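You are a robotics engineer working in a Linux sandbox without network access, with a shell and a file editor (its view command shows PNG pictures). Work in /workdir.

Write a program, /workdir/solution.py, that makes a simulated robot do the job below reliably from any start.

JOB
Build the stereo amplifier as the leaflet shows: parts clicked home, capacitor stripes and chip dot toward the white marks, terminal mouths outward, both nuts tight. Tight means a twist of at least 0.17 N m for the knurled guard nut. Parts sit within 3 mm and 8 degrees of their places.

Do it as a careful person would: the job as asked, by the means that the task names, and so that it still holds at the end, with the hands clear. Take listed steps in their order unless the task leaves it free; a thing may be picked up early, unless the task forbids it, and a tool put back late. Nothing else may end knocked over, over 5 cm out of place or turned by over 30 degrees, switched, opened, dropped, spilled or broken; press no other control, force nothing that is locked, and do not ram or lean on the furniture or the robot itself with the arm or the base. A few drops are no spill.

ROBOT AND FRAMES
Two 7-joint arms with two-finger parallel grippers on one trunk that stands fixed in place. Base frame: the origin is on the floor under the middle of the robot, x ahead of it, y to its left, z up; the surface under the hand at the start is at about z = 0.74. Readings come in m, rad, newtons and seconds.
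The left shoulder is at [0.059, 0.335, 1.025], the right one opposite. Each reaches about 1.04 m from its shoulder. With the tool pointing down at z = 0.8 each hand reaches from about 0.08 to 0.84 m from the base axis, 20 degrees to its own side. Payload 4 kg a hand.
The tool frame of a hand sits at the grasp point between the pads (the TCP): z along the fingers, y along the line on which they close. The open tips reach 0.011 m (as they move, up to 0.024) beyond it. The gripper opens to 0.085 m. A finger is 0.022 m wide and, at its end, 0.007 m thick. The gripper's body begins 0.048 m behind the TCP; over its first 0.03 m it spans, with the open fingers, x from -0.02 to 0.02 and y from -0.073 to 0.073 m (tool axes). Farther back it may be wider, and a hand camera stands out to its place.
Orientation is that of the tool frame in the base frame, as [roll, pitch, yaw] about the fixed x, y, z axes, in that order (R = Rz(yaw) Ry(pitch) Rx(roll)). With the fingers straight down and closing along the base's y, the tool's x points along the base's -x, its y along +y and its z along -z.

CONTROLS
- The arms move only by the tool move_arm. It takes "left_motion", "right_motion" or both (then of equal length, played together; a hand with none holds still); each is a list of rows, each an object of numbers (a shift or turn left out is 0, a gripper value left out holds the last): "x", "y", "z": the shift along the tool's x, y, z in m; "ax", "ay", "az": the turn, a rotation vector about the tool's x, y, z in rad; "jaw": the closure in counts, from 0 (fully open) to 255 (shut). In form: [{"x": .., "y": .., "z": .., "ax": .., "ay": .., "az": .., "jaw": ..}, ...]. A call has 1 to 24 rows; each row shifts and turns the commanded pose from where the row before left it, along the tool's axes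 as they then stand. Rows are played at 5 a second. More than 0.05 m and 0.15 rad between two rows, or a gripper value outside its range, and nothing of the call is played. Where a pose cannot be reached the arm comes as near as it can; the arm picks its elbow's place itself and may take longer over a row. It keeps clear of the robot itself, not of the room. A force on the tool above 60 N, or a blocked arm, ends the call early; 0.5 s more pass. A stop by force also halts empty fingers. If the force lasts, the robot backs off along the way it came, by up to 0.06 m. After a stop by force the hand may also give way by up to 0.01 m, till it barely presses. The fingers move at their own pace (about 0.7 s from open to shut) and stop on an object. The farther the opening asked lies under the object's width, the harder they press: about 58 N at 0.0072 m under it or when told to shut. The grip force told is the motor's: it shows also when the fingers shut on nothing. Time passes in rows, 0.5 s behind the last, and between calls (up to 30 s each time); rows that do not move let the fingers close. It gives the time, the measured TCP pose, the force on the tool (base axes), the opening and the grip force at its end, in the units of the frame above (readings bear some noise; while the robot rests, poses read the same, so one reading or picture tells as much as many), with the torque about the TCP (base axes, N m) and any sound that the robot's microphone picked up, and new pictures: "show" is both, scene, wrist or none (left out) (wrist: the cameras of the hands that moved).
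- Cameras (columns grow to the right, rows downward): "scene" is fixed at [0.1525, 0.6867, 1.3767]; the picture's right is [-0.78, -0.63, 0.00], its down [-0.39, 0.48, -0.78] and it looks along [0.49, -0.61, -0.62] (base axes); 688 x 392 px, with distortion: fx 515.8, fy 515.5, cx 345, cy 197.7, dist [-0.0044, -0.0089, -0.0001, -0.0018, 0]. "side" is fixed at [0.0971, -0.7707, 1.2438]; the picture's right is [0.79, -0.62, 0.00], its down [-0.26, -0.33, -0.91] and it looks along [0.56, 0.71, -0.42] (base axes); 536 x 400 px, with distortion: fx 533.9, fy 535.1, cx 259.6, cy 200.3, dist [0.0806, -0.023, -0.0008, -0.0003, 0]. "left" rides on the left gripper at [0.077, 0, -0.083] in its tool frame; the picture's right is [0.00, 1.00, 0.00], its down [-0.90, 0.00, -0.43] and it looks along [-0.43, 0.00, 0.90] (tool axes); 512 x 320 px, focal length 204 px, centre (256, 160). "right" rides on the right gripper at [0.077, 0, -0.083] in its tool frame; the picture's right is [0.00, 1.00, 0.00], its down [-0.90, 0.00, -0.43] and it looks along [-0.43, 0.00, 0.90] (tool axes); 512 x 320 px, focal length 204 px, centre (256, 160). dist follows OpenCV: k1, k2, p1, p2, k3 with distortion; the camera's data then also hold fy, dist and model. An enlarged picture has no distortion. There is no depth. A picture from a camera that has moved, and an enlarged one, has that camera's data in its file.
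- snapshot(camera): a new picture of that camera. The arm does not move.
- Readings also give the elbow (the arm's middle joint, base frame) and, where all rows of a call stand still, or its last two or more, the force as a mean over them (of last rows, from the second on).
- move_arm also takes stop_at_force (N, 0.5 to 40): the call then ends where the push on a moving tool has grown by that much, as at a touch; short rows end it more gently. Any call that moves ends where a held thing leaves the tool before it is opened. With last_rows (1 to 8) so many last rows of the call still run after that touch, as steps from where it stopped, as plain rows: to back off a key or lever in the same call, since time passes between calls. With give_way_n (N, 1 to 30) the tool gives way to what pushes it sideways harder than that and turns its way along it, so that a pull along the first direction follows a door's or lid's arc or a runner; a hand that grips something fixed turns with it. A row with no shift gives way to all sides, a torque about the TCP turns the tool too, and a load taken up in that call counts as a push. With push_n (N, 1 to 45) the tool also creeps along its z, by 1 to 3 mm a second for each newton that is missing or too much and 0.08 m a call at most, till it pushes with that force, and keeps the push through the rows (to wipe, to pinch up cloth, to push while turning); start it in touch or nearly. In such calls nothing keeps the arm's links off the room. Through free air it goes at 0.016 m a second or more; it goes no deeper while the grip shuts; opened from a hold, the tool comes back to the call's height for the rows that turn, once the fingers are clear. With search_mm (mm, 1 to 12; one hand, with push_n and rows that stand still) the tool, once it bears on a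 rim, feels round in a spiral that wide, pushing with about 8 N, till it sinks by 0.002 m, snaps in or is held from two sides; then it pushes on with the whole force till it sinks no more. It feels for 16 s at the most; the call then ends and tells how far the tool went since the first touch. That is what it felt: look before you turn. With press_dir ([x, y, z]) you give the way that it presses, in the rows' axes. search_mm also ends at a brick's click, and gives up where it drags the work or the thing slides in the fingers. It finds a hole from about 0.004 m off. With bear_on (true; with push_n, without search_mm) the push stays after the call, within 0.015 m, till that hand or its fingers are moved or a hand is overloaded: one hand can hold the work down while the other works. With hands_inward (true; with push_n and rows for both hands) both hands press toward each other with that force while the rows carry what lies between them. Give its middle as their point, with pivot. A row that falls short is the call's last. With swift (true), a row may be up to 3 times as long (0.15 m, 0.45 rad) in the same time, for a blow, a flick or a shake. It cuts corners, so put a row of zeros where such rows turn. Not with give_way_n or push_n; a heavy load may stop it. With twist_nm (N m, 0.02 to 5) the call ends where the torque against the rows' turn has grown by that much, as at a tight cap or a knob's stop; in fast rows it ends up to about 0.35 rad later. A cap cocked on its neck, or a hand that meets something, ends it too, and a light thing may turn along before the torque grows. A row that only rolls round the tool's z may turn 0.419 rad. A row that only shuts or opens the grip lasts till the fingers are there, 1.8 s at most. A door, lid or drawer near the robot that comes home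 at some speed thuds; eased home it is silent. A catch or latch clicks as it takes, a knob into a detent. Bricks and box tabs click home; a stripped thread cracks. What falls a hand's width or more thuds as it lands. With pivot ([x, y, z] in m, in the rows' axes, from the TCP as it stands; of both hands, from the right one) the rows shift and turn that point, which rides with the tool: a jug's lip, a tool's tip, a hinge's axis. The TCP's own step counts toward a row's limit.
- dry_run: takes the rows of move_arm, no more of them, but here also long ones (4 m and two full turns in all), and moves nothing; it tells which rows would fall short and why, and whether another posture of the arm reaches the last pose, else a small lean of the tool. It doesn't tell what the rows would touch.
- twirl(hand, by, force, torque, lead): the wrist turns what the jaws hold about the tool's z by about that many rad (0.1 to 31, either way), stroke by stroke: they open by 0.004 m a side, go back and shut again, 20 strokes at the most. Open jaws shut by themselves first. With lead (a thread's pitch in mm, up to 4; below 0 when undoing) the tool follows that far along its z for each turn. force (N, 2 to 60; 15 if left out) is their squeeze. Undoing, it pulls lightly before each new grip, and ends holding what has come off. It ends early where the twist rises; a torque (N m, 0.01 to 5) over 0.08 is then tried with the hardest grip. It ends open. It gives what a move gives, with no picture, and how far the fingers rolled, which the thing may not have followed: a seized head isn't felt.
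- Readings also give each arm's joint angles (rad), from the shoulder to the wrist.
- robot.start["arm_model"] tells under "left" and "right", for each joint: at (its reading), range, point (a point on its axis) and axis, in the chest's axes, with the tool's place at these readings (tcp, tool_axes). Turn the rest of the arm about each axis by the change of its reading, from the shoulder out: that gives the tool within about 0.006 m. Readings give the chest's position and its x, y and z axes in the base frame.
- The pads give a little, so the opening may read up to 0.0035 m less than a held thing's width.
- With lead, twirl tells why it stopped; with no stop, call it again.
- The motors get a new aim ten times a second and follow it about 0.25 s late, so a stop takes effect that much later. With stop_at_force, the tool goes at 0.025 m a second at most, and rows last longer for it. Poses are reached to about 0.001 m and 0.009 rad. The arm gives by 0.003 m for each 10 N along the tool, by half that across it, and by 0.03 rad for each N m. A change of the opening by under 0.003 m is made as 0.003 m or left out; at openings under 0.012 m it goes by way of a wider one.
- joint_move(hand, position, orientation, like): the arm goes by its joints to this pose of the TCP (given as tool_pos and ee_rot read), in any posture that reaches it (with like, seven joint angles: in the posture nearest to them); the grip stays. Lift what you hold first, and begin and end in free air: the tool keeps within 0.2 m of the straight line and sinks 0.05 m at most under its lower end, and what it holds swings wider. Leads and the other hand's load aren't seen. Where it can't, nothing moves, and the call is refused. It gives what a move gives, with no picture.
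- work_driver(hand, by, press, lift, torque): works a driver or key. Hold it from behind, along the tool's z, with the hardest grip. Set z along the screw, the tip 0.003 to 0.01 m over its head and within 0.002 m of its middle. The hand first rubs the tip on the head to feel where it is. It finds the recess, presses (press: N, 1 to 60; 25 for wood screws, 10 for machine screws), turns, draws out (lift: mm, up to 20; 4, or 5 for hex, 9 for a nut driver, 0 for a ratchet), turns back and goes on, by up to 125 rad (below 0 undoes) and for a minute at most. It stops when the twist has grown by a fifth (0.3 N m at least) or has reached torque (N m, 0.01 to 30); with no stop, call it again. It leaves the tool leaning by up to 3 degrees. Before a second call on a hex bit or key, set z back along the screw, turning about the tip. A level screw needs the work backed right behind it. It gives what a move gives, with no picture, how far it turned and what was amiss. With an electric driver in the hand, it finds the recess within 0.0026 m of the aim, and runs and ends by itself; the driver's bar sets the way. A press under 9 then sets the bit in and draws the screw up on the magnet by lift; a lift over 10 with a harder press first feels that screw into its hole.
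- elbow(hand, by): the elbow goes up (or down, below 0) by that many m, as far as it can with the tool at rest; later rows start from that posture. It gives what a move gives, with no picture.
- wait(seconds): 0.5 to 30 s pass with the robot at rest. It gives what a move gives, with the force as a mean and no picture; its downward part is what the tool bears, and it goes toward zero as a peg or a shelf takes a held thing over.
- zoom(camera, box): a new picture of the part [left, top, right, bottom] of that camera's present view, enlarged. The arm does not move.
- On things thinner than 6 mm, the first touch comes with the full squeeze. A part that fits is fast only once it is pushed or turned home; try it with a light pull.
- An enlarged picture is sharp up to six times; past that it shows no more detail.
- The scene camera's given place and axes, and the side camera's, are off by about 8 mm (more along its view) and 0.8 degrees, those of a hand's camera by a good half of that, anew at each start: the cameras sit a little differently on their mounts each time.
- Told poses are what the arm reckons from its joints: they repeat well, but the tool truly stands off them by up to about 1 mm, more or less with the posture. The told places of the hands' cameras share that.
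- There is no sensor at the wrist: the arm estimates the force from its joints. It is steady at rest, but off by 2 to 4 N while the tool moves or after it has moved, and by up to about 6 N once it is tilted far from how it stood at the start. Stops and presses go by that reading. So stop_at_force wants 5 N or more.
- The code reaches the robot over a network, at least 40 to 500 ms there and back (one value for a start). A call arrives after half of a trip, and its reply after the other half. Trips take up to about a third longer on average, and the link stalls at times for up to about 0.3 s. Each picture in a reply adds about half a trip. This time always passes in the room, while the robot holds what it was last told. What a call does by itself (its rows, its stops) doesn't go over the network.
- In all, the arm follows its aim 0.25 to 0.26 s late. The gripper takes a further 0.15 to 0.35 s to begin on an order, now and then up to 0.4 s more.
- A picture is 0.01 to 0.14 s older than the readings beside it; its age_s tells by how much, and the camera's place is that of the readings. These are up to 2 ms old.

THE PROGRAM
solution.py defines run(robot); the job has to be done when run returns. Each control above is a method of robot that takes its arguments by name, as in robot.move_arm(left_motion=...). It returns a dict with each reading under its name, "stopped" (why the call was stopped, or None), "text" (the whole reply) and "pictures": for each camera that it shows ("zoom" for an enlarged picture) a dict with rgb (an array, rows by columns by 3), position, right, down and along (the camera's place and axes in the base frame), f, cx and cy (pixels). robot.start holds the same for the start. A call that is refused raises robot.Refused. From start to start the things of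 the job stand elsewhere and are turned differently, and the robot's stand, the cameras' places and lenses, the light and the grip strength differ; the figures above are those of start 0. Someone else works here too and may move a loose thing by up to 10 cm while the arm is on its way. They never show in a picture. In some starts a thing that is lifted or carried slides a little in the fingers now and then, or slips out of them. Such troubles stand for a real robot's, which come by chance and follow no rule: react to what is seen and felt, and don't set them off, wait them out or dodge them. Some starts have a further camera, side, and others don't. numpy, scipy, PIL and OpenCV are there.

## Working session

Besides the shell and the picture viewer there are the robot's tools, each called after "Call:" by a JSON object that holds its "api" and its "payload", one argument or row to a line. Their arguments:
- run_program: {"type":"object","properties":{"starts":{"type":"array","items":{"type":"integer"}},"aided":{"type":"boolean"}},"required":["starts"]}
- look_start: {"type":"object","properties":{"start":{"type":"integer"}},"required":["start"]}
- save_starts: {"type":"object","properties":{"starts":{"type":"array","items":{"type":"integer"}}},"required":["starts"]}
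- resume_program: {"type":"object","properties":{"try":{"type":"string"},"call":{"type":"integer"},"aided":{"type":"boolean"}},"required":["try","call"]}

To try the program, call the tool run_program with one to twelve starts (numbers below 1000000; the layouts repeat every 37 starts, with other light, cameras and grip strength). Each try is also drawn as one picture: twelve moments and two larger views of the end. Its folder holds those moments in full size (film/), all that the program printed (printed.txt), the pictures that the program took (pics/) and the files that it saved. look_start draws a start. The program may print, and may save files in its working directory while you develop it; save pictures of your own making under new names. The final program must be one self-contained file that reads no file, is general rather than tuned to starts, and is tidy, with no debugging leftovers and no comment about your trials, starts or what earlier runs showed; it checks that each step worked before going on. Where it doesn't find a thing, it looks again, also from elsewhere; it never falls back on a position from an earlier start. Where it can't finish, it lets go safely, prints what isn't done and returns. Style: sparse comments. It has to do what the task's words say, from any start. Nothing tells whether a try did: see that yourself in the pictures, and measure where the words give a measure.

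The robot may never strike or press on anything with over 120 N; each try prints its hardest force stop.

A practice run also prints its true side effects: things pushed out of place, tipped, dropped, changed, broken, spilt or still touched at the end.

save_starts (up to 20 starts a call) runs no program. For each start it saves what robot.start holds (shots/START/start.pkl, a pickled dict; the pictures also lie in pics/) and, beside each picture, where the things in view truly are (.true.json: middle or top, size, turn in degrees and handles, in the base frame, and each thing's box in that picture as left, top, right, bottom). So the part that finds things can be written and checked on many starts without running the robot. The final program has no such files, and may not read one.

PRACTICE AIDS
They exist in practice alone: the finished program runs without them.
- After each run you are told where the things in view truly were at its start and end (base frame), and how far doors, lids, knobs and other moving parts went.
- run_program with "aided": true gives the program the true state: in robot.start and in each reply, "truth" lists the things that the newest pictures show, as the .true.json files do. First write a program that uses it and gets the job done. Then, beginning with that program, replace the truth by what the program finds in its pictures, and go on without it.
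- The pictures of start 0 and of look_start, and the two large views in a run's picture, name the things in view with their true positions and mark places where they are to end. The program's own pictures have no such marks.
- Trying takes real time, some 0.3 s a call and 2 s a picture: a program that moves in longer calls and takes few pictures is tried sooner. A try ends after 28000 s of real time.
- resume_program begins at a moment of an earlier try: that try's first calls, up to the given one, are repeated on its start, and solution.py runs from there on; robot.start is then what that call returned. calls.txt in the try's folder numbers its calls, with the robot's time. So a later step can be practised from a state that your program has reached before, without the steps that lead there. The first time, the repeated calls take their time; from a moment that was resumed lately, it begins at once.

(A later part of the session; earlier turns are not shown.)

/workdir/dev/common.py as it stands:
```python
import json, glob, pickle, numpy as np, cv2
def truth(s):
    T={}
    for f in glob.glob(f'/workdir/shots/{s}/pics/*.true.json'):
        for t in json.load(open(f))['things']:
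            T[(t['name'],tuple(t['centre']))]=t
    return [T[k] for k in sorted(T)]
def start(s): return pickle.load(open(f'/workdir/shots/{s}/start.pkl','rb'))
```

View /tmp/a.png

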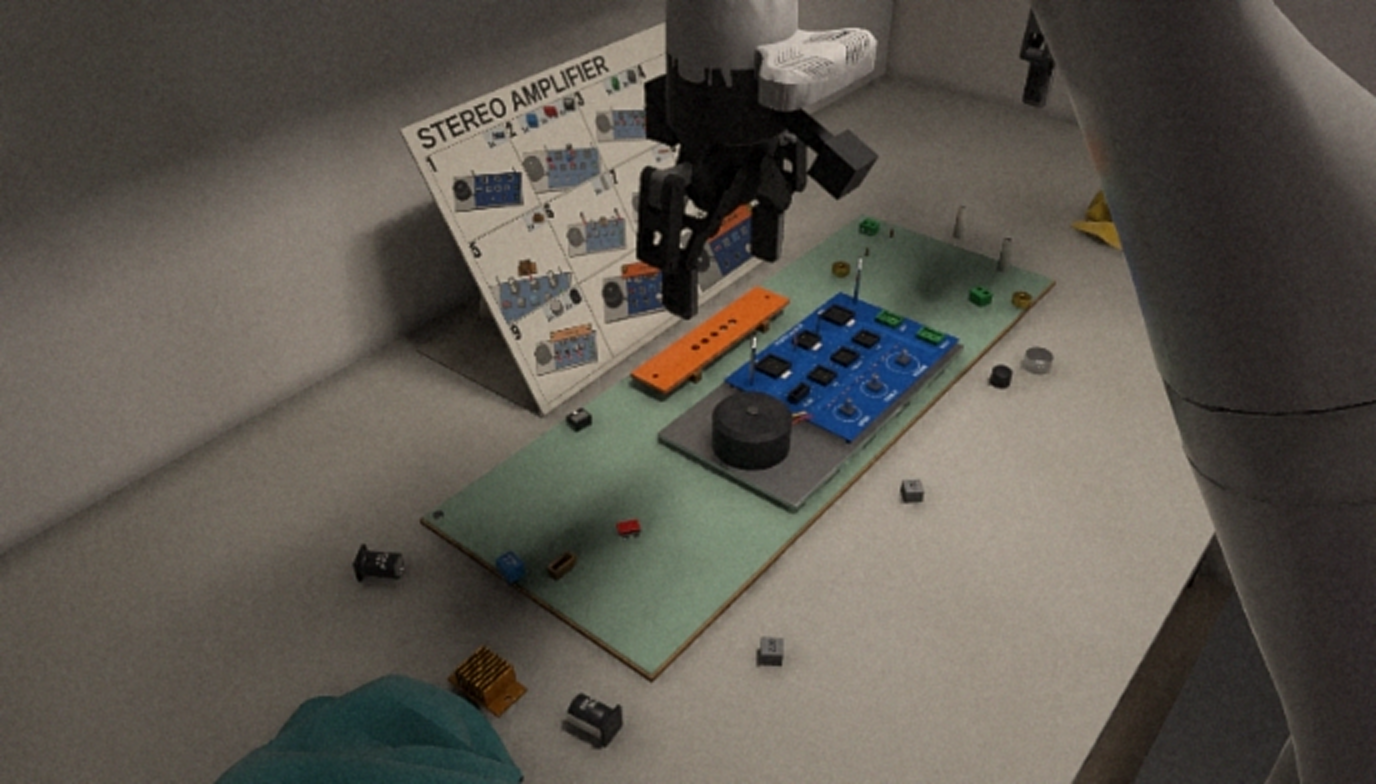

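View /tmp/b.png

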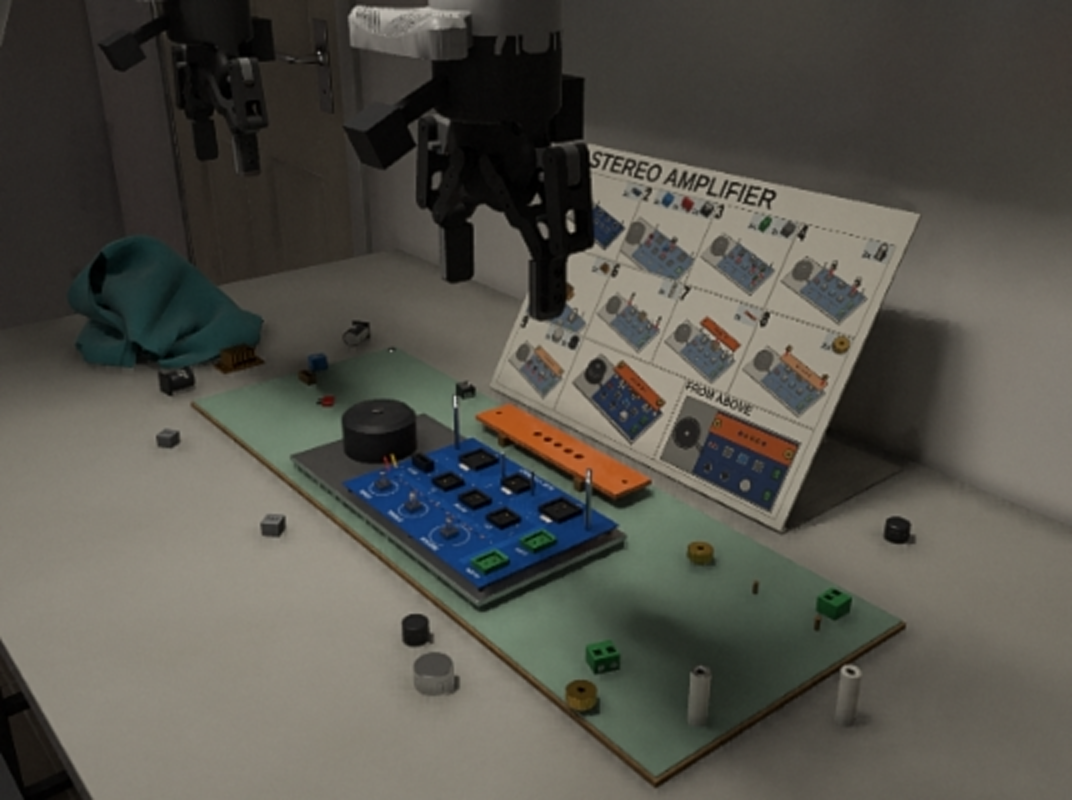

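```bash
cd /workdir; cat > dev/lib0.py <<'EOF'
import numpy as np, cv2, pickle, json, time
from scipy.spatial.transform import Rotation as Rot

def rpy(r): return Rot.from_euler('xyz', r).as_matrix()
def Rz(a): return Rot.from_rotvec([0,0,a]).as_matrix()
def Ry(a): return Rot.from_rotvec([0,a,0]).as_matrix()
def Rx(a): return Rot.from_rotvec([a,0,0]).as_matrix()
DOWN=np.diag([-1.,1,-1])
class B:
    def __init__(s, robot):
        s.r=robot; s.last=robot.start; s.n=0
    def pose(s,h):
        return np.array(s.last[h+'_tool_pos']), rpy(s.last[h+'_ee_rot'])
    def rows(s,h,p,R,step=0.045,ang=0.14):
        p0,R0=s.pose(h)
        rv=Rot.from_matrix(R0.T@R).as_rotvec()
        n=max(1,int(np.ceil(max(np.linalg.norm(p-p0)/step,np.linalg.norm(rv)/ang))))
        out=[];Rc=R0
        for i in range(n):
            d=Rc.T@(p-p0)/n
            out.append(dict(x=d[0],y=d[1],z=d[2],ax=rv[0]/n,ay=rv[1]/n,az=rv[2]/n))
            Rc=Rc@Rot.from_rotvec(rv/n).as_matrix()
        return [{k:float(v) for k,v in o.items()} for o in out]
    def go(s,h,p,R,jaw=None,step=0.045,ang=0.14,**kw):
        rows=s.rows(h,np.array(p,float),R,step,ang)
        if jaw is not None: rows[0]['jaw']=jaw
        for i in range(0,len(rows),24):
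            s.last=s.r.move_arm(**{h+'_motion':rows[i:i+24]},**kw)
            if s.last['stopped']: print('STOPPED',s.last['stopped']);break
        return s.last
    def zoom(s,cam,box,name=None):
        t=time.time()
        r=s.r.zoom(camera=cam,box=[int(b) for b in box])
        p=r['pictures']['zoom']
        s.save(p,name)
        return p
    def snap(s,cam,name=None):
        r=s.r.snapshot(camera=cam); p=r['pictures'][cam]; s.save(p,name); return p
    def save(s,p,name):
        if name:
            cv2.imwrite(name+'.png',p['rgb'][...,::-1]); pickle.dump(p,open(name+'.pkl','wb'))
def proj(p,X):
    d=np.asarray(X)-p['position']
    z=d@p['along']
    return np.stack([p['cx']+p['f']*(d@p['right'])/z,p['cy']+p['f']*(d@p['down'])/z],-1)
EOF
cat dev/lib0.py > solution.py; cat >> solution.py <<'EOF'
def run(robot):
    b=B(robot)
    print([t['name'] for t in robot.start.get('truth',[])])
    print(robot.start.get('truth'))
    p=b.zoom('side',[240,65,470,270],'leaf_side')
    print({k:(v if k!='rgb' else v.shape) for k,v in p.items()})
    b.go('left',[0.45,0.35,1.03],DOWN)
    r=b.go('right',[0.62,-0.05,1.02],Ry(-0.35)@DOWN)
    print(r['text'])
    p=b.snap('right','leaf0')
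    for i,(x,y) in enumerate([(0.82,0.03),(0.82,-0.13)]):
      for j,z in enumerate([0.8,0.9]):
        u,v=proj(p,[x+(z-0.8)*0.5,y,z])
        q=b.zoom('right',[u-70,v-50,u+70,v+50],f'leaf_{i}{j}')
        print({k:(v if k!='rgb' else v.shape) for k,v in q.items()})
    r=b.go('right',[0.571,-0.08,0.9],DOWN)
    print(r['text'])
    p=b.snap('right','board0')
    u,v=proj(p,[0.571,-0.08,0.76])
    q=b.zoom('right',[u-128,v-80,u+128,v+80],'board1')
    print({k:(v if k!='rgb' else v.shape) for k,v in q.items()})
EOF
```

```text
(no output)
```

Call:
{"api": "run_program", "payload": {
  "starts": [0],
  "aided": true
}}

```text
start 0: the program ran to its end; ended at 7 s after 11 calls; force stops 0; side effects: none; picture: runs/003_start0/film.png
truly, at the start (base frame, m): amplifier chassis middle [0.571, -0.05, 0.787], turned -90.0 degrees; spacer sleeve middle [0.623, -0.454, 0.761], turned -113.0 degrees; spacer sleeve middle [0.536, -0.399, 0.769], turned 8.0 degrees; heat sink middle [0.57, 0.399, 0.751], turned 2.0 degrees; guard plate middle [0.706, -0.05, 0.762], turned -90.0 degrees; amplifier chip middle [0.726, 0.138, 0.754], turned 82.0 degrees; relay middle [0.634, 0.314, 0.756], turned -11.0 degrees; blade fuse middle [0.59, 0.217, 0.751], turned 55.0 degrees; smoothing capacitor middle [0.724, 0.378, 0.751], turned -146.0 degrees; output choke middle [0.427, 0.015, 0.747], turned 133.0 degrees; terminal block middle [0.711, -0.378, 0.755], turned -114.0 degrees; small tone knob middle [0.441, -0.196, 0.748], turned -104.0 degrees; knurled guard nut middle [0.485, -0.338, 0.754], turned 131.0 degrees; smoothing capacitor middle [0.483, 0.374, 0.751], turned 8.0 degrees; output choke middle [0.42, 0.243, 0.747], turned -55.0 degrees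; terminal block middle [0.525, -0.316, 0.755], turned 99.0 degrees
truly, at the end (base frame, m): amplifier chassis middle [0.571, -0.05, 0.787], turned -90.0 degrees; spacer sleeve middle [0.623, -0.454, 0.761], turned -113.0 degrees; spacer sleeve middle [0.536, -0.399, 0.769], turned 8.0 degrees; heat sink middle [0.57, 0.399, 0.751], turned 2.0 degrees; guard plate middle [0.706, -0.05, 0.762], turned -90.0 degrees; amplifier chip middle [0.726, 0.138, 0.754], turned 82.0 degrees; relay middle [0.634, 0.314, 0.756], turned -11.0 degrees; blade fuse middle [0.59, 0.217, 0.751], turned 55.0 degrees; smoothing capacitor middle [0.724, 0.378, 0.751], turned -146.0 degrees; output choke middle [0.427, 0.015, 0.747], turned 133.0 degrees; terminal block middle [0.711, -0.378, 0.755], turned -114.0 degrees; small tone knob middle [0.441, -0.196, 0.748], turned -104.0 degrees; knurled guard nut middle [0.485, -0.338, 0.754], turned 131.0 degrees; smoothing capacitor middle [0.483, 0.374, 0.751], turned 8.0 degrees; output choke middle [0.42, 0.243, 0.747], turned -55.0 degrees; terminal block middle [0.525, -0.316, 0.755], turned 99.0 degrees
ht_ee_rot: [-3.135, 0.349, -3.141]
right_force: [0.2, 1.0, -0.2]
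right_ft_torque: [-0.1, -0.26, 0.02]
right_gripper_width: 0.0853
right_grasp_force: 0.0
right_joint angles: [0.161, 0.695, -0.794, 1.197, 0.771, 1.227, 2.175]
right_elbow: [0.3241, -0.2949, 1.3511]
right joints allow a turn about the tool's z of: [6.283, -1.047]
chest position: [0.0, -0.0002, 1.0247]
chest axes: [[1.0, 0.0, 0.0001], [0.0, 1.0, 0.0], [-0.0001, 0.0, 1.0]]
{'position': array([ 0.5196, -0.0498,  1.071 ]), 'right': array([ 0.0021,  1.    , -0.0036]), 'down': array([0.6995, 0.0011, 0.7147]), 'along': array([ 0.7146, -0.004 , -0.6995]), 'f': 651.9, 'cx': 128.0, 'cy': 134.4, 'age_s': 0.032, 'rgb': (320, 512, 3)}
{'position': array([ 0.5195, -0.05  ,  1.071 ]), 'right': array([ 0.0023,  1.    , -0.0033]), 'down': array([0.6996, 0.0008, 0.7146]), 'along': array([ 0.7146, -0.0039, -0.6995]), 'f': 651.9, 'cx': 115.2, 'cy': -57.6, 'age_s': 0.03, 'rgb': (320, 512, 3)}
{'position': array([ 0.5194, -0.05  ,  1.0711]), 'right': array([ 0.0022,  1.    , -0.0032]), 'down': array([0.6995, 0.0008, 0.7146]), 'along': array([ 0.7146, -0.0038, -0.6995]), 'f': 651.9, 'cx': 384.0, 'cy': 134.4, 'age_s': 0.028, 'rgb': (320, 512, 3)}
{'position': array([ 0.5194, -0.05  ,  1.0712]), 'right': array([ 0.0022,  1.    , -0.0032]), 'down': array([0.6994, 0.0008, 0.7147]), 'along': array([ 0.7147, -0.0038, -0.6994]), 'f': 651.9, 'cx': 396.8, 'cy': -54.4, 'age_s': 0.035, 'rgb': (320, 512, 3)}
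time_s: 6.0
left_tool_pos: [0.4503, 0.3493, 1.0305]
left_ee_rot: [3.141, 0.0, 3.141]
left_force: [-0.5, -0.3, 0.0]
left_ft_torque: [0.08, -0.06, 0.11]
left_gripper_width: 0.0853
left_grasp_force: 0.2
left_joint angles: [-0.731, 0.344, -0.922, 1.641, 0.283, 1.299, 2.902]
left_elbow: [0.1567, 0.4268, 1.423]
right_tool_pos: [0.5711, -0.0802, 0.9]
right_ee_rot: [3.136, 0.004, -3.14]
right_force: [1.3, 1.4, 0.0]
right_ft_torque: [-0.17, 0.11, -0.03]
right_gripper_width: 0.0853
right_grasp_force: 0.1
right_joint angles: [0.065, 0.876, -0.819, 1.243, 0.628, 1.269, 2.269]
right_elbow: [0.3801, -0.3159, 1.2969]
right joints allow a turn about the tool's z of: [6.283, -1.047]
chest position: [0.0001, -0.0001, 1.0247]
chest axes: [[1.0, 0.0, 0.0], [0.0, 1.0, 0.0], [0.0, 0.0, 1.0]]
{'position': array([ 0.4949, -0.0804,  0.9829]), 'right': array([5.0e-04, 1.0e+00, 4.3e-03]), 'down': array([ 0.9012, -0.0023,  0.4333]), 'along': array([ 0.4333,  0.0037, -0.9012]), 'f': 407.4, 'cx': 258.0, 'cy': 210.0, 'age_s': 0.02, 'rgb': (320, 512, 3)}
```

```bash
cd /workdir; ls -R runs/003_start0 | head -70; head -c 1200 runs/003_start0/printed.txt; cat runs/003_start0/calls.txt
```

```text
runs/003_start0:
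board0.pkl
board0.png
board1.pkl
board1.png
calls.txt
film
film.png
leaf0.pkl
leaf0.png
leaf_00.pkl
leaf_00.png
leaf_01.pkl
leaf_01.png
leaf_10.pkl
leaf_10.png
leaf_11.pkl
leaf_11.png
leaf_side.pkl
leaf_side.png
pics
printed.txt
solution.py

runs/003_start0/film:
00_0s.png
01_0s.png
02_0s.png
03_6s.png
04_6s.png
05_6s.png
06_6s.png
07_6s.png
08_6s.png
09_7s.png
10_7s.png
11_7s.png

runs/003_start0/pics:
000_left.json
000_left.png
000_right.json
000_right.png
000_scene.json
000_scene.png
000_side.json
000_side.png
001_zoom.json
001_zoom.png
004_right.json
004_right.png
005_zoom.json
005_zoom.png
006_zoom.json
006_zoom.png
007_zoom.json
007_zoom.png
008_zoom.json
008_zoom.png
011_right.json
011_right.png
012_zoom.json
012_zoom.png
['amplifier chassis', 'spacer sleeve', 'spacer sleeve', 'heat sink', 'guard plate', 'amplifier chip', 'relay', 'blade fuse', 'smoothing capacitor', 'output choke', 'terminal block', 'small tone knob', 'knurled guard nut', 'smoothing capacitor', 'output choke', 'terminal block']
[{'name': 'amplifier chassis', 'centre': [0.571, -0.05, 0.787], 'size': [0.318, 0.16, 0.079], 'yaw': -90.0, 'tilt': 0, 'foot_top_z': [0.748, 0.827]}, {'name': 'spacer sleeve', 'centre': [0.623, -0.454, 0.761], 'size': [0.013, 0.013, 0.042], 'yaw': -113.0, 'tilt': 0, 'foot_top_z': [0.74, 0.782]}, {'name': 'spacer sleeve', 'centre': [0.536, -0.399, 0.769], 'size': [0.013, 0.013, 0.042], 'yaw': 8.0, 'tilt': 0, 'foot_top_z': [0.748, 0.79]}, {'name': 'heat sink', 'centre': [0.57, 0.399, 0.751], 'size': [0.054, 0.03, 0.022], 'yaw': 2.0, 'tilt': 0, 'foot_top_z': [0.74, 0.762]}, {'name': 'guard plate', 'centre': [0.706, -0.05, 0.762], 'size': [0.218, 0.046, 0.005], 'yaw': -90.0, 'tilt': 0, 'foot_top_z': [0.76, 0.765]}, {'name': 'amplifier chip', 'centre': [0.726, 0.138, 0.754], 'size':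 [0.02, 0.016, 0.012], 'yaw': 82.0, 'tilt': 0, 'foot_top_z': [0.748, 0.76]}, {'name': 'relay', 'centre': [0.634, 0.314, 0.756], 'size1 0.1 s zoom
2 1.6 s move_arm
3 3.5 s move_arm
4 3.6 s snapshot
5 3.9 s zoom
6 4.1 s zoom
7 4.3 s zoom
8 4.6 s zoom
9 6.0 s move_arm
10 6.2 s snapshot
11 6.5 s zoom
```

```bash
cd /workdir/runs/003_start0; python3 -c "
import cv2,numpy as np
r=lambda n:cv2.rotate(cv2.imread(n+'.png'),cv2.ROTATE_180)
a=np.vstack([np.hstack([r('leaf_01'),r('leaf_11')]),np.hstack([r('leaf_00'),r('leaf_10')])])
cv2.imwrite('/tmp/a.png',cv2.resize(a,None,fx=1.5,fy=1.5,interpolation=cv2.INTER_CUBIC))
cv2.imwrite('/tmp/b.png',cv2.resize(r('board1'),None,fx=2,fy=2,interpolation=cv2.INTER_CUBIC))
"
```

```text
(no output)
```

View /tmp/a.png

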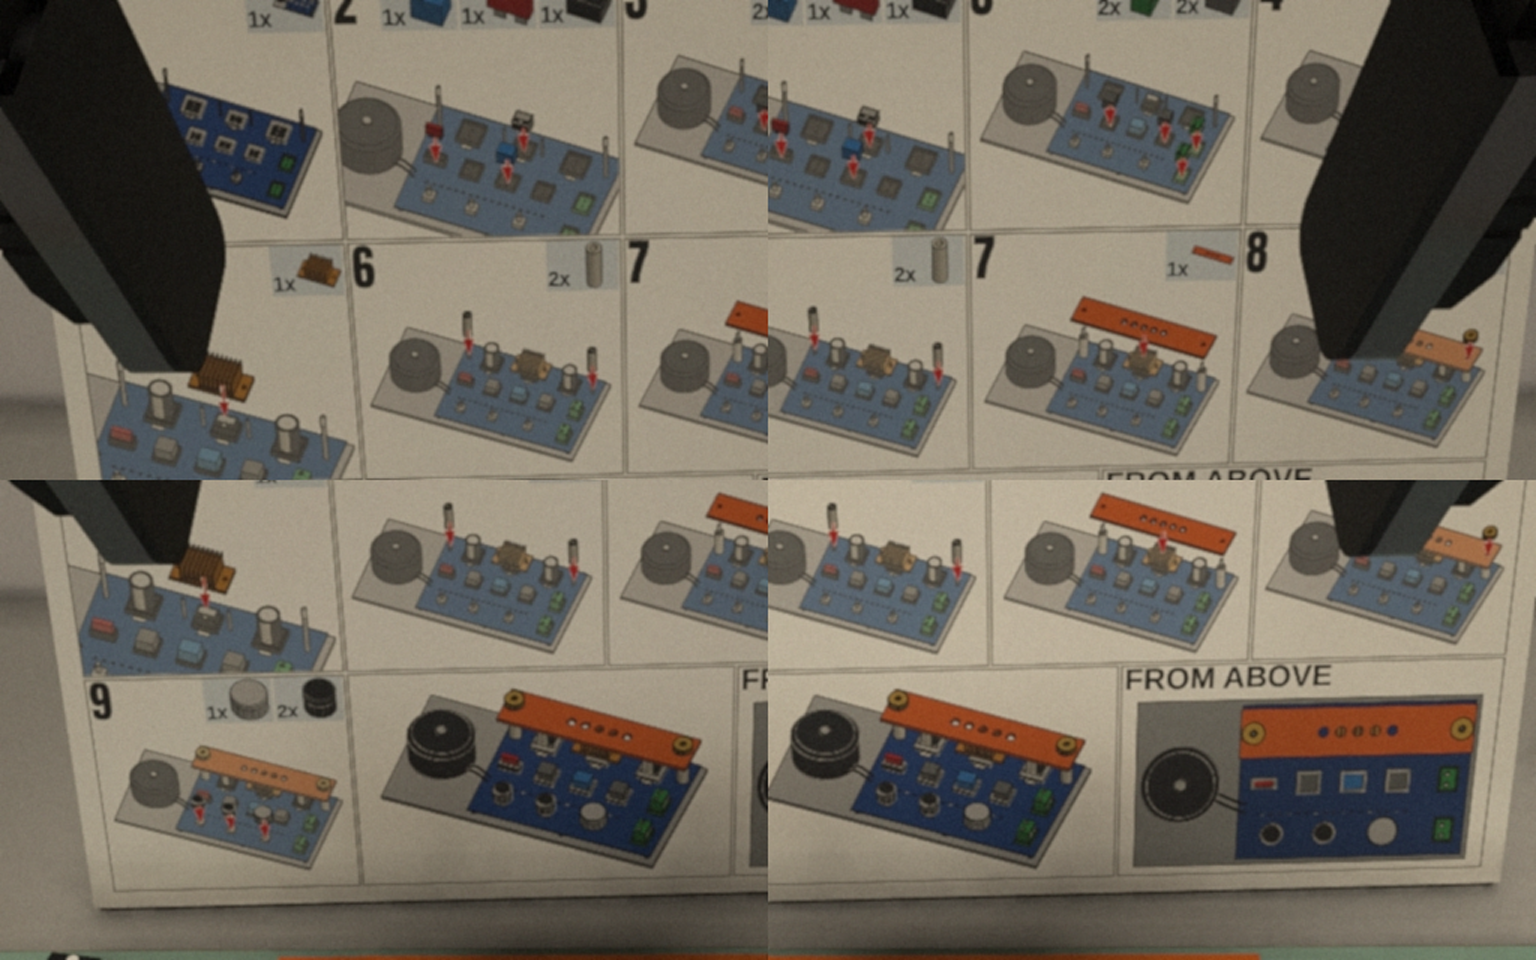

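View /tmp/b.png

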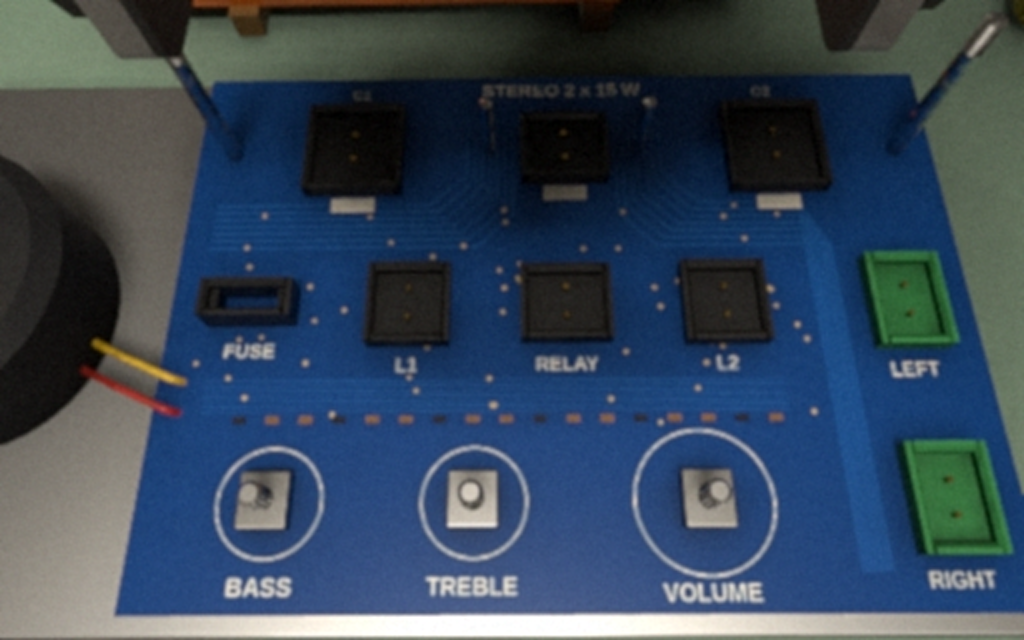

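View /workdir/runs/003_start0/leaf_side.png

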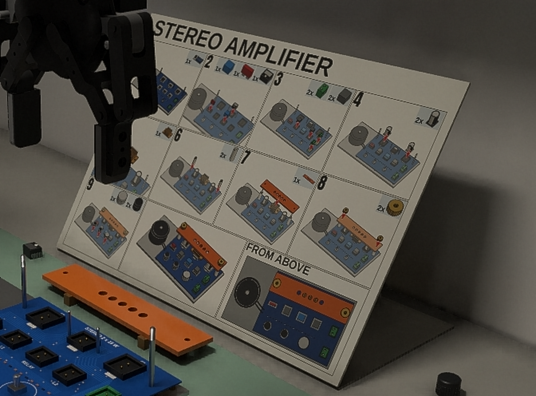

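```bash
cd /workdir/dev; python3 -c "
from common import *
from collections import defaultdict
D=defaultdict(list)
for s in range(37):
    T=truth(s); ch=[t for t in T if t['name']=='amplifier chassis'][0]
    st=start(s)
    print(s,ch['centre'],ch['yaw'],len(T),'side' in st['pictures'],end=' | ')
    if s%2: print()
    for t in T: D[t['name']].append((s,t,ch))
print()
for n,L in D.items():
    c=np.array([t['centre'] for s,t,ch in L]); r=c-np.array([ch['centre'] for s,t,ch in L])
    print(n,len(L),{tuple(t['size']) for s,t,ch in L},'x',c[:,0].min(),c[:,0].max(),'y',c[:,1].min(),c[:,1].max(),'rel',r.min(0).round(2)[:2],r.max(0).round(2)[:2])
    tl=defaultdict(list)
    for s,t,ch in L: tl[t['tilt']].append(s)
    print('    ',{k:(v if len(v)<7 else len(v)) for k,v in sorted(tl.items())})
"
python3 -c "
from common import *
for k in range(2):
  ims=[start(s)['pictures']['scene']['rgb'][...,::-1] for s in range(k*12,k*12+12)]
  ims=[cv2.resize(i,(600,340)) for i in ims]
  cv2.imwrite(f'/tmp/m{k}.png',np.vstack([np.hstack(ims[i*3:i*3+3]) for i in range(4)]))
"
```

```text
0 [0.571, -0.05, 0.787] -90.0 16 True | 1 [0.571, 0.1, 0.787] -90.0 16 True | 
2 [0.571, -0.05, 0.787] -90.0 16 True | 3 [0.571, 0.15, 0.787] -90.0 16 True | 
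4 [0.621, -0.05, 0.787] -90.0 16 True | 5 [0.571, 0.15, 0.787] -90.0 16 True | 
6 [0.621, 0.1, 0.787] -90.0 16 True | 7 [0.621, 0.1, 0.787] -90.0 16 True | 
8 [0.571, 0.05, 0.787] -90.0 16 True | 9 [0.571, 0.1, 0.787] -90.0 16 True | 
10 [0.571, 0.05, 0.787] -90.0 16 True | 11 [0.571, 0.15, 0.787] -90.0 16 True | 
12 [0.571, 0.15, 0.787] -90.0 16 True | 13 [0.571, 0.0, 0.787] -90.0 16 True | 
14 [0.621, 0.1, 0.787] -90.0 16 True | 15 [0.571, -0.05, 0.787] -90.0 16 True | 
16 [0.571, 0.05, 0.787] -90.0 16 True | 17 [0.571, 0.0, 0.787] -90.0 16 True | 
18 [0.571, 0.05, 0.787] -90.0 16 True | 19 [0.571, -0.05, 0.787] -90.0 16 True | 
20 [0.582, 0.088, 0.787] -90.0 16 True | 21 [0.571, 0.1, 0.787] -90.0 16 True | 
22 [0.621, 0.15, 0.787] -90.0 16 True | 23 [0.571, -0.05, 0.787] -90.0 16 True | 
24 [0.621, 0.0, 0.787] -90.0 16 True | 25 [0.571, 0.1, 0.787] -90.0 16 True | 
26 [0.621, 0.0, 0.787] -90.0 16 True | 27 [0.571, 0.05, 0.787] -90.0 16 True | 
28 [0.571, 0.05, 0.787] -90.0 16 True | 29 [0.621, -0.05, 0.787] -90.0 16 True | 
30 [0.571, 0.1, 0.787] -90.0 16 True | 31 [0.571, 0.05, 0.787] -90.0 16 True | 
32 [0.621, -0.05, 0.787] -90.0 16 True | 33 [0.571, -0.05, 0.787] -90.0 16 True | 
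34 [0.571, -0.05, 0.787] -90.0 16 True | 35 [0.571, 0.05, 0.787] -90.0 16 True | 
36 [0.621, -0.1, 0.787] -90.0 16 True | 
amplifier chassis 37 {(0.318, 0.16, 0.079)} x 0.571 0.621 y -0.1 0.15 rel [0. 0.] [0. 0.]
     {0: 37}
amplifier chip 37 {(0.02, 0.016, 0.012)} x 0.324 0.908 y -0.161 0.567 rel [-0.25 -0.11] [0.29 0.43]
     {0: 35, 23: [36], 90: [5]}
blade fuse 37 {(0.019, 0.005, 0.019)} x 0.315 0.832 y 0.007 0.516 rel [-0.26 -0.04] [0.22 0.43]
     {90: 33, 100: [19], 104: [1], 114: [11], 116: [2]}
guard plate 37 {(0.218, 0.046, 0.005)} x 0.706 0.756 y -0.1 0.15 rel [0.14 0.  ] [0.14 0.  ]
     {0: 37}
heat sink 37 {(0.054, 0.03, 0.022)} x 0.336 0.85 y 0.105 0.58 rel [-0.25  0.16] [0.26 0.45]
     {0: 29, 9: [9, 33], 10: [26], 12: [17, 19], 14: [22], 16: [23], 19: [13]}
knurled guard nut 37 {(0.022, 0.022, 0.013)} x 0.362 0.86 y -0.431 -0.052 rel [-0.21 -0.49] [ 0.29 -0.05]
     {0: 33, 53: [6], 90: [4, 14], 180: [25]}
output choke 74 {(0.017, 0.017, 0.014)} x 0.406 0.838 y 0.015 0.607 rel [-0.16 -0.04] [0.26 0.46]
     {0: 73, 90: [2]}
relay 37 {(0.019, 0.016, 0.016)} x 0.418 0.922 y 0.072 0.511 rel [-0.16  0.06] [0.3  0.45]
     {0: 33, 29: [15, 21], 35: [31], 90: [9]}
small tone knob 37 {(0.021, 0.021, 0.017)} x 0.332 0.928 y -0.416 0.045 rel [-0.24 -0.46] [ 0.31 -0.06]
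     {0: 36, 30: [27]}
smoothing capacitor 74 {(0.023, 0.023, 0.034)} x 0.355 0.835 y -0.001 0.57 rel [-0.22  0.05] [0.26 0.45]
     {73: [25], 76: [5, 19], 77: [35, 35], 79: [9], 90: [18], 91: 62, 97: [26, 30], 98: [16], 113: [26], 114: [3]}
spacer sleeve 74 {(0.013, 0.013, 0.042)} x 0.356 0.878 y -0.521 0.109 rel [-0.21 -0.43] [ 0.31 -0.04]
     {0: 72, 90: [27, 34]}
terminal block 74 {(0.014, 0.02, 0.018)} x 0.352 0.866 y -0.515 0.107 rel [-0.22 -0.46] [0.27 0.06]
     {0: [27], 78: [4], 90: 70, 180: [21, 26]}
```

View /tmp/m0.png

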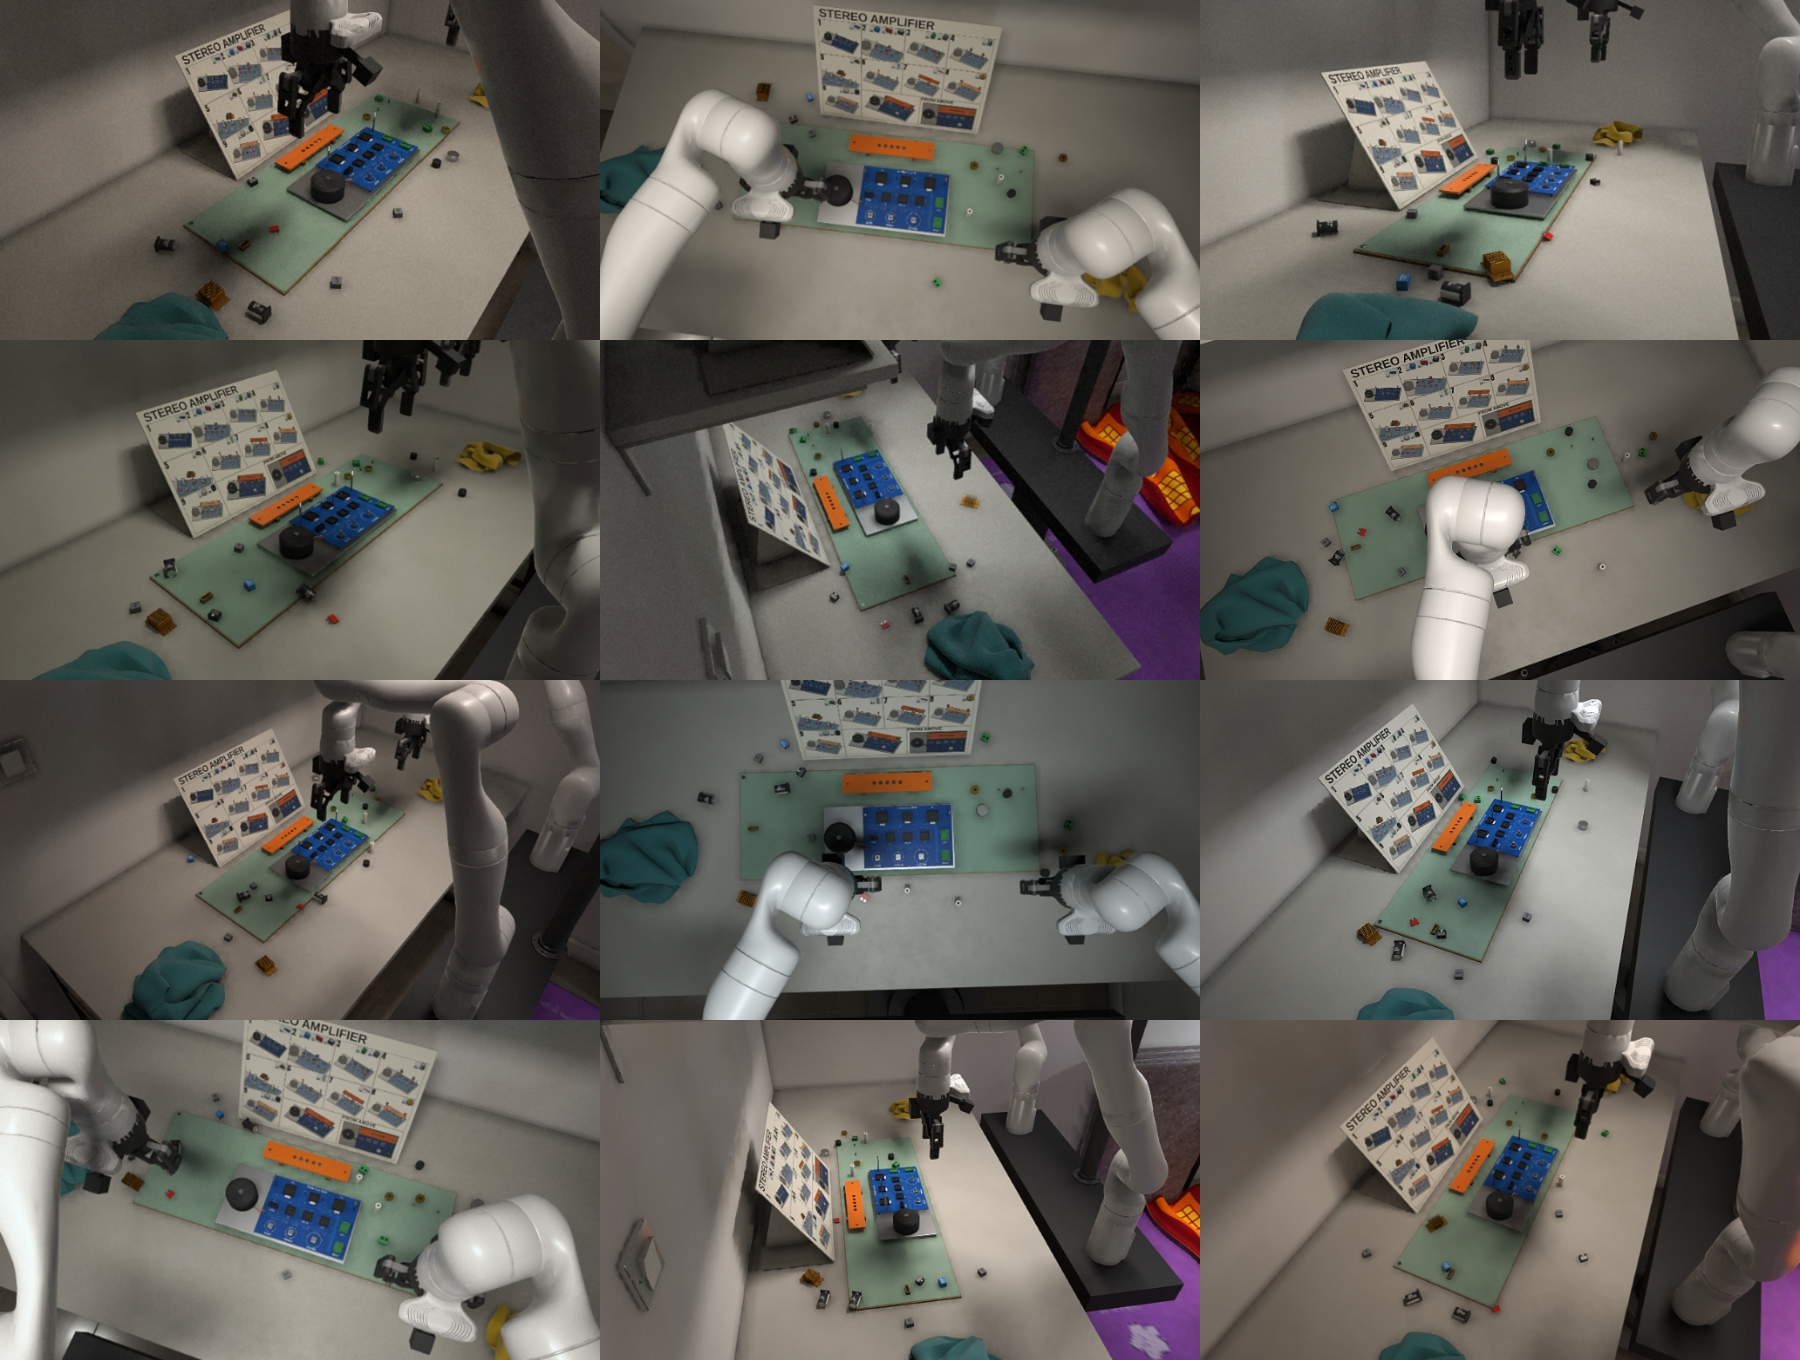

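```bash
cd /workdir; cat dev/lib0.py > solution.py; cat >> solution.py <<'EOF'
CAM=np.array([0.077,0,-0.083])
def run(robot):
    b=B(robot)
    T=[(t['name'].split()[-1],np.array(t['centre'])) for t in robot.start['truth']]
    T=[t for t in T if t[0] not in('chassis','plate')]
    T+=[('vol',np.array([0.43,-0.245,0.748])),('slot',np.array([0.60,0.285,0.752]))]
    for h in ('left','right'):
      for k,(n,c) in enumerate(T):
        if (c[1]>0)!=(h=='left'): continue
        for j,(yaw,tilt) in enumerate([(0,0),(0.9,0.5),(-0.9,0.5)]):
            R=Rz(yaw)@Ry(-tilt)@DOWN
            tp=c-R@np.array([0.0,0,0.085])
            if j==0:
                tp=c-R@np.array([0.06,0,0.075])
                p0,_=b.pose(h); b.go(h,[p0[0],p0[1],0.92],DOWN); b.go(h,[tp[0],tp[1],0.92],DOWN)
            r=b.go(h,tp,R)
            p=b.snap(h)
            u,v=proj(p,c)
            b.zoom(h,[u-48,v-30,u+48,v+30],f'p{k:02d}_{n}_{j}')
        r=robot.wait(seconds=0.5)
        print(k,n,[t['name'] for t in r.get('truth',[])])
      p0,_=b.pose(h); b.go(h,[p0[0],p0[1],0.95],DOWN)
      b.go(h,[0.45,0.35 if h=='left' else -0.35,1.0],DOWN)
EOF
```

```text
(no output)
```

Call:
{"api": "run_program", "payload": {
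  "starts": [0],
  "aided": true
}}

```text
start 0: the program ran to its end; ended at 234 s after 196 calls; force stops 0; side effects: none; picture: runs/004_start0/film.png
truly, at the start (base frame, m): amplifier chassis middle [0.571, -0.05, 0.787], turned -90.0 degrees; spacer sleeve middle [0.623, -0.454, 0.761], turned -113.0 degrees; spacer sleeve middle [0.536, -0.399, 0.769], turned 8.0 degrees; heat sink middle [0.57, 0.399, 0.751], turned 2.0 degrees; guard plate middle [0.706, -0.05, 0.762], turned -90.0 degrees; amplifier chip middle [0.726, 0.138, 0.754], turned 82.0 degrees; relay middle [0.634, 0.314, 0.756], turned -11.0 degrees; blade fuse middle [0.59, 0.217, 0.751], turned 55.0 degrees; smoothing capacitor middle [0.724, 0.378, 0.751], turned -146.0 degrees; output choke middle [0.427, 0.015, 0.747], turned 133.0 degrees; terminal block middle [0.711, -0.378, 0.755], turned -114.0 degrees; small tone knob middle [0.441, -0.196, 0.748], turned -104.0 degrees; knurled guard nut middle [0.485, -0.338, 0.754], turned 131.0 degrees; smoothing capacitor middle [0.483, 0.374, 0.751], turned 8.0 degrees; output choke middle [0.42, 0.243, 0.747], turned -55.0 degrees; terminal block middle [0.525, -0.316, 0.755], turned 99.0 degrees
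truly, at the end (base frame, m): amplifier chassis middle [0.571, -0.05, 0.787], turned -90.0 degrees; spacer sleeve middle [0.623, -0.454, 0.761], turned -113.0 degrees; spacer sleeve middle [0.536, -0.399, 0.769], turned 8.0 degrees; heat sink middle [0.57, 0.399, 0.751], turned 2.0 degrees; guard plate middle [0.706, -0.05, 0.762], turned -90.0 degrees; amplifier chip middle [0.726, 0.138, 0.754], turned 82.0 degrees; relay middle [0.634, 0.314, 0.756], turned -11.0 degrees; blade fuse middle [0.59, 0.217, 0.751], turned 55.0 degrees; smoothing capacitor middle [0.724, 0.378, 0.751], turned -146.0 degrees; output choke middle [0.427, 0.015, 0.747], turned 133.0 degrees; terminal block middle [0.711, -0.378, 0.755], turned -114.0 degrees; small tone knob middle [0.441, -0.196, 0.748], turned -104.0 degrees; knurled guard nut middle [0.485, -0.338, 0.754], turned 131.0 degrees; smoothing capacitor middle [0.483, 0.374, 0.751], turned 8.0 degrees; output choke middle [0.423, 0.316, 0.747], turned -63.0 degrees; terminal block middle [0.525, -0.316, 0.755], turned 99.0 degrees
 plate', 'amplifier chip', 'relay', 'blade fuse', 'smoothing capacitor', 'output choke', 'terminal block', 'small tone knob', 'knurled guard nut', 'smoothing capacitor', 'output choke', 'terminal block']
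15 slot ['amplifier chassis', 'spacer sleeve', 'spacer sleeve', 'heat sink', 'guard plate', 'amplifier chip', 'relay', 'blade fuse', 'smoothing capacitor', 'output choke', 'terminal block', 'small tone knob', 'knurled guard nut', 'smoothing capacitor', 'output choke', 'terminal block']
0 sleeve ['amplifier chassis', 'spacer sleeve', 'spacer sleeve', 'heat sink', 'guard plate', 'amplifier chip', 'relay', 'blade fuse', 'smoothing capacitor', 'output choke', 'terminal block', 'small tone knob', 'knurled guard nut', 'smoothing capacitor', 'output choke', 'terminal block']
1 sleeve ['amplifier chassis', 'spacer sleeve', 'spacer sleeve', 'heat sink', 'guard plate', 'amplifier chip', 'relay', 'blade fuse', 'smoothing capacitor', 'output choke', 'terminal block', 'small tone knob', 'knurled guard nut', 'smoothing capacitor', 'output choke', 'terminal block']
8 block ['amplifier chassis', 'spacer sleeve', 'spacer sleeve', 'heat sink', 'guard plate', 'amplifier chip', 'relay', 'blade fuse', 'smoothing capacitor', 'output choke', 'terminal block', 'small tone knob', 'knurled guard nut', 'smoothing capacitor', 'output choke', 'terminal block']
9 knob ['amplifier chassis', 'spacer sleeve', 'spacer sleeve', 'heat sink', 'guard plate', 'amplifier chip', 'relay', 'blade fuse', 'smoothing capacitor', 'output choke', 'terminal block', 'small tone knob', 'knurled guard nut', 'smoothing capacitor', 'output choke', 'terminal block']
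10 nut ['amplifier chassis', 'spacer sleeve', 'spacer sleeve', 'heat sink', 'guard plate', 'amplifier chip', 'relay', 'blade fuse', 'smoothing capacitor', 'output choke', 'terminal block', 'small tone knob', 'knurled guard nut', 'smoothing capacitor', 'output choke', 'terminal block']
13 block ['amplifier chassis', 'spacer sleeve', 'spacer sleeve', 'heat sink', 'guard plate', 'amplifier chip', 'relay', 'blade fuse', 'smoothing capacitor', 'output choke', 'terminal block', 'small tone knob', 'knurled guard nut', 'smoothing capacitor', 'output choke', 'terminal block']
14 vol ['amplifier chassis', 'spacer sleeve', 'spacer sleeve', 'heat sink', 'guard plate', 'amplifier chip', 'relay', 'blade fuse', 'smoothing capacitor', 'output choke', 'terminal block', 'small tone knob', 'knurled guard nut', 'smoothing capacitor', 'output choke', 'terminal block']
```

```bash
cd /workdir; d=$(ls -d runs/* | tail -1); cat $d/printed.txt | cut -c1-200; cd $d; python3 -c "
import cv2,numpy as np,glob
F=sorted(glob.glob('p*_*.png'))
print(len(F))
def L(f):
    i=cv2.imread(f)[:,56:456].astype(np.float32); i=255*(i/255)**0.7
    i=i.astype(np.uint8).copy(); cv2.putText(i,f[:-4],(3,14),0,0.5,(0,255,255),1); return cv2.resize(i,(320,256),interpolation=cv2.INTER_AREA)
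ims=[L(f) for f in F]
for k in range(2):
    J=ims[k*24:k*24+24]
    cv2.imwrite(f'/tmp/m{k}.png',np.vstack([np.hstack(J[i*6:i*6+6]) for i in range(4)]))
"
```

```text
2 sink ['amplifier chassis', 'spacer sleeve', 'spacer sleeve', 'heat sink', 'guard plate', 'amplifier chip', 'relay', 'blade fuse', 'smoothing capacitor', 'output choke', 'terminal block', 'small tone
3 chip ['amplifier chassis', 'spacer sleeve', 'spacer sleeve', 'heat sink', 'guard plate', 'amplifier chip', 'relay', 'blade fuse', 'smoothing capacitor', 'output choke', 'terminal block', 'small tone
4 relay ['amplifier chassis', 'spacer sleeve', 'spacer sleeve', 'heat sink', 'guard plate', 'amplifier chip', 'relay', 'blade fuse', 'smoothing capacitor', 'output choke', 'terminal block', 'small ton
5 fuse ['amplifier chassis', 'spacer sleeve', 'spacer sleeve', 'heat sink', 'guard plate', 'amplifier chip', 'relay', 'blade fuse', 'smoothing capacitor', 'output choke', 'terminal block', 'small tone
6 capacitor ['amplifier chassis', 'spacer sleeve', 'spacer sleeve', 'heat sink', 'guard plate', 'amplifier chip', 'relay', 'blade fuse', 'smoothing capacitor', 'output choke', 'terminal block', 'small
7 choke ['amplifier chassis', 'spacer sleeve', 'spacer sleeve', 'heat sink', 'guard plate', 'amplifier chip', 'relay', 'blade fuse', 'smoothing capacitor', 'output choke', 'terminal block', 'small ton
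11 capacitor ['amplifier chassis', 'spacer sleeve', 'spacer sleeve', 'heat sink', 'guard plate', 'amplifier chip', 'relay', 'blade fuse', 'smoothing capacitor', 'output choke', 'terminal block', 'smal
12 choke ['amplifier chassis', 'spacer sleeve', 'spacer sleeve', 'heat sink', 'guard plate', 'amplifier chip', 'relay', 'blade fuse', 'smoothing capacitor', 'output choke', 'terminal block', 'small to
15 slot ['amplifier chassis', 'spacer sleeve', 'spacer sleeve', 'heat sink', 'guard plate', 'amplifier chip', 'relay', 'blade fuse', 'smoothing capacitor', 'output choke', 'terminal block', 'small ton
0 sleeve ['amplifier chassis', 'spacer sleeve', 'spacer sleeve', 'heat sink', 'guard plate', 'amplifier chip', 'relay', 'blade fuse', 'smoothing capacitor', 'output choke', 'terminal block', 'small to
1 sleeve ['amplifier chassis', 'spacer sleeve', 'spacer sleeve', 'heat sink', 'guard plate', 'amplifier chip', 'relay', 'blade fuse', 'smoothing capacitor', 'output choke', 'terminal block', 'small to
8 block ['amplifier chassis', 'spacer sleeve', 'spacer sleeve', 'heat sink', 'guard plate', 'amplifier chip', 'relay', 'blade fuse', 'smoothing capacitor', 'output choke', 'terminal block', 'small ton
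9 knob ['amplifier chassis', 'spacer sleeve', 'spacer sleeve', 'heat sink', 'guard plate', 'amplifier chip', 'relay', 'blade fuse', 'smoothing capacitor', 'output choke', 'terminal block', 'small tone
10 nut ['amplifier chassis', 'spacer sleeve', 'spacer sleeve', 'heat sink', 'guard plate', 'amplifier chip', 'relay', 'blade fuse', 'smoothing capacitor', 'output choke', 'terminal block', 'small tone
13 block ['amplifier chassis', 'spacer sleeve', 'spacer sleeve', 'heat sink', 'guard plate', 'amplifier chip', 'relay', 'blade fuse', 'smoothing capacitor', 'output choke', 'terminal block', 'small to
14 vol ['amplifier chassis', 'spacer sleeve', 'spacer sleeve', 'heat sink', 'guard plate', 'amplifier chip', 'relay', 'blade fuse', 'smoothing capacitor', 'output choke', 'terminal block', 'small tone
48
```

```bash
cd /workdir; ls runs; ls -la /tmp/m*.png
```

```text
003_start0
004_start0
-rw-r--r-- 1 agent agent 2169025 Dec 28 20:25 /tmp/m0.png
-rw-r--r-- 1 agent agent 2236333 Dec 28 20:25 /tmp/m1.png
```

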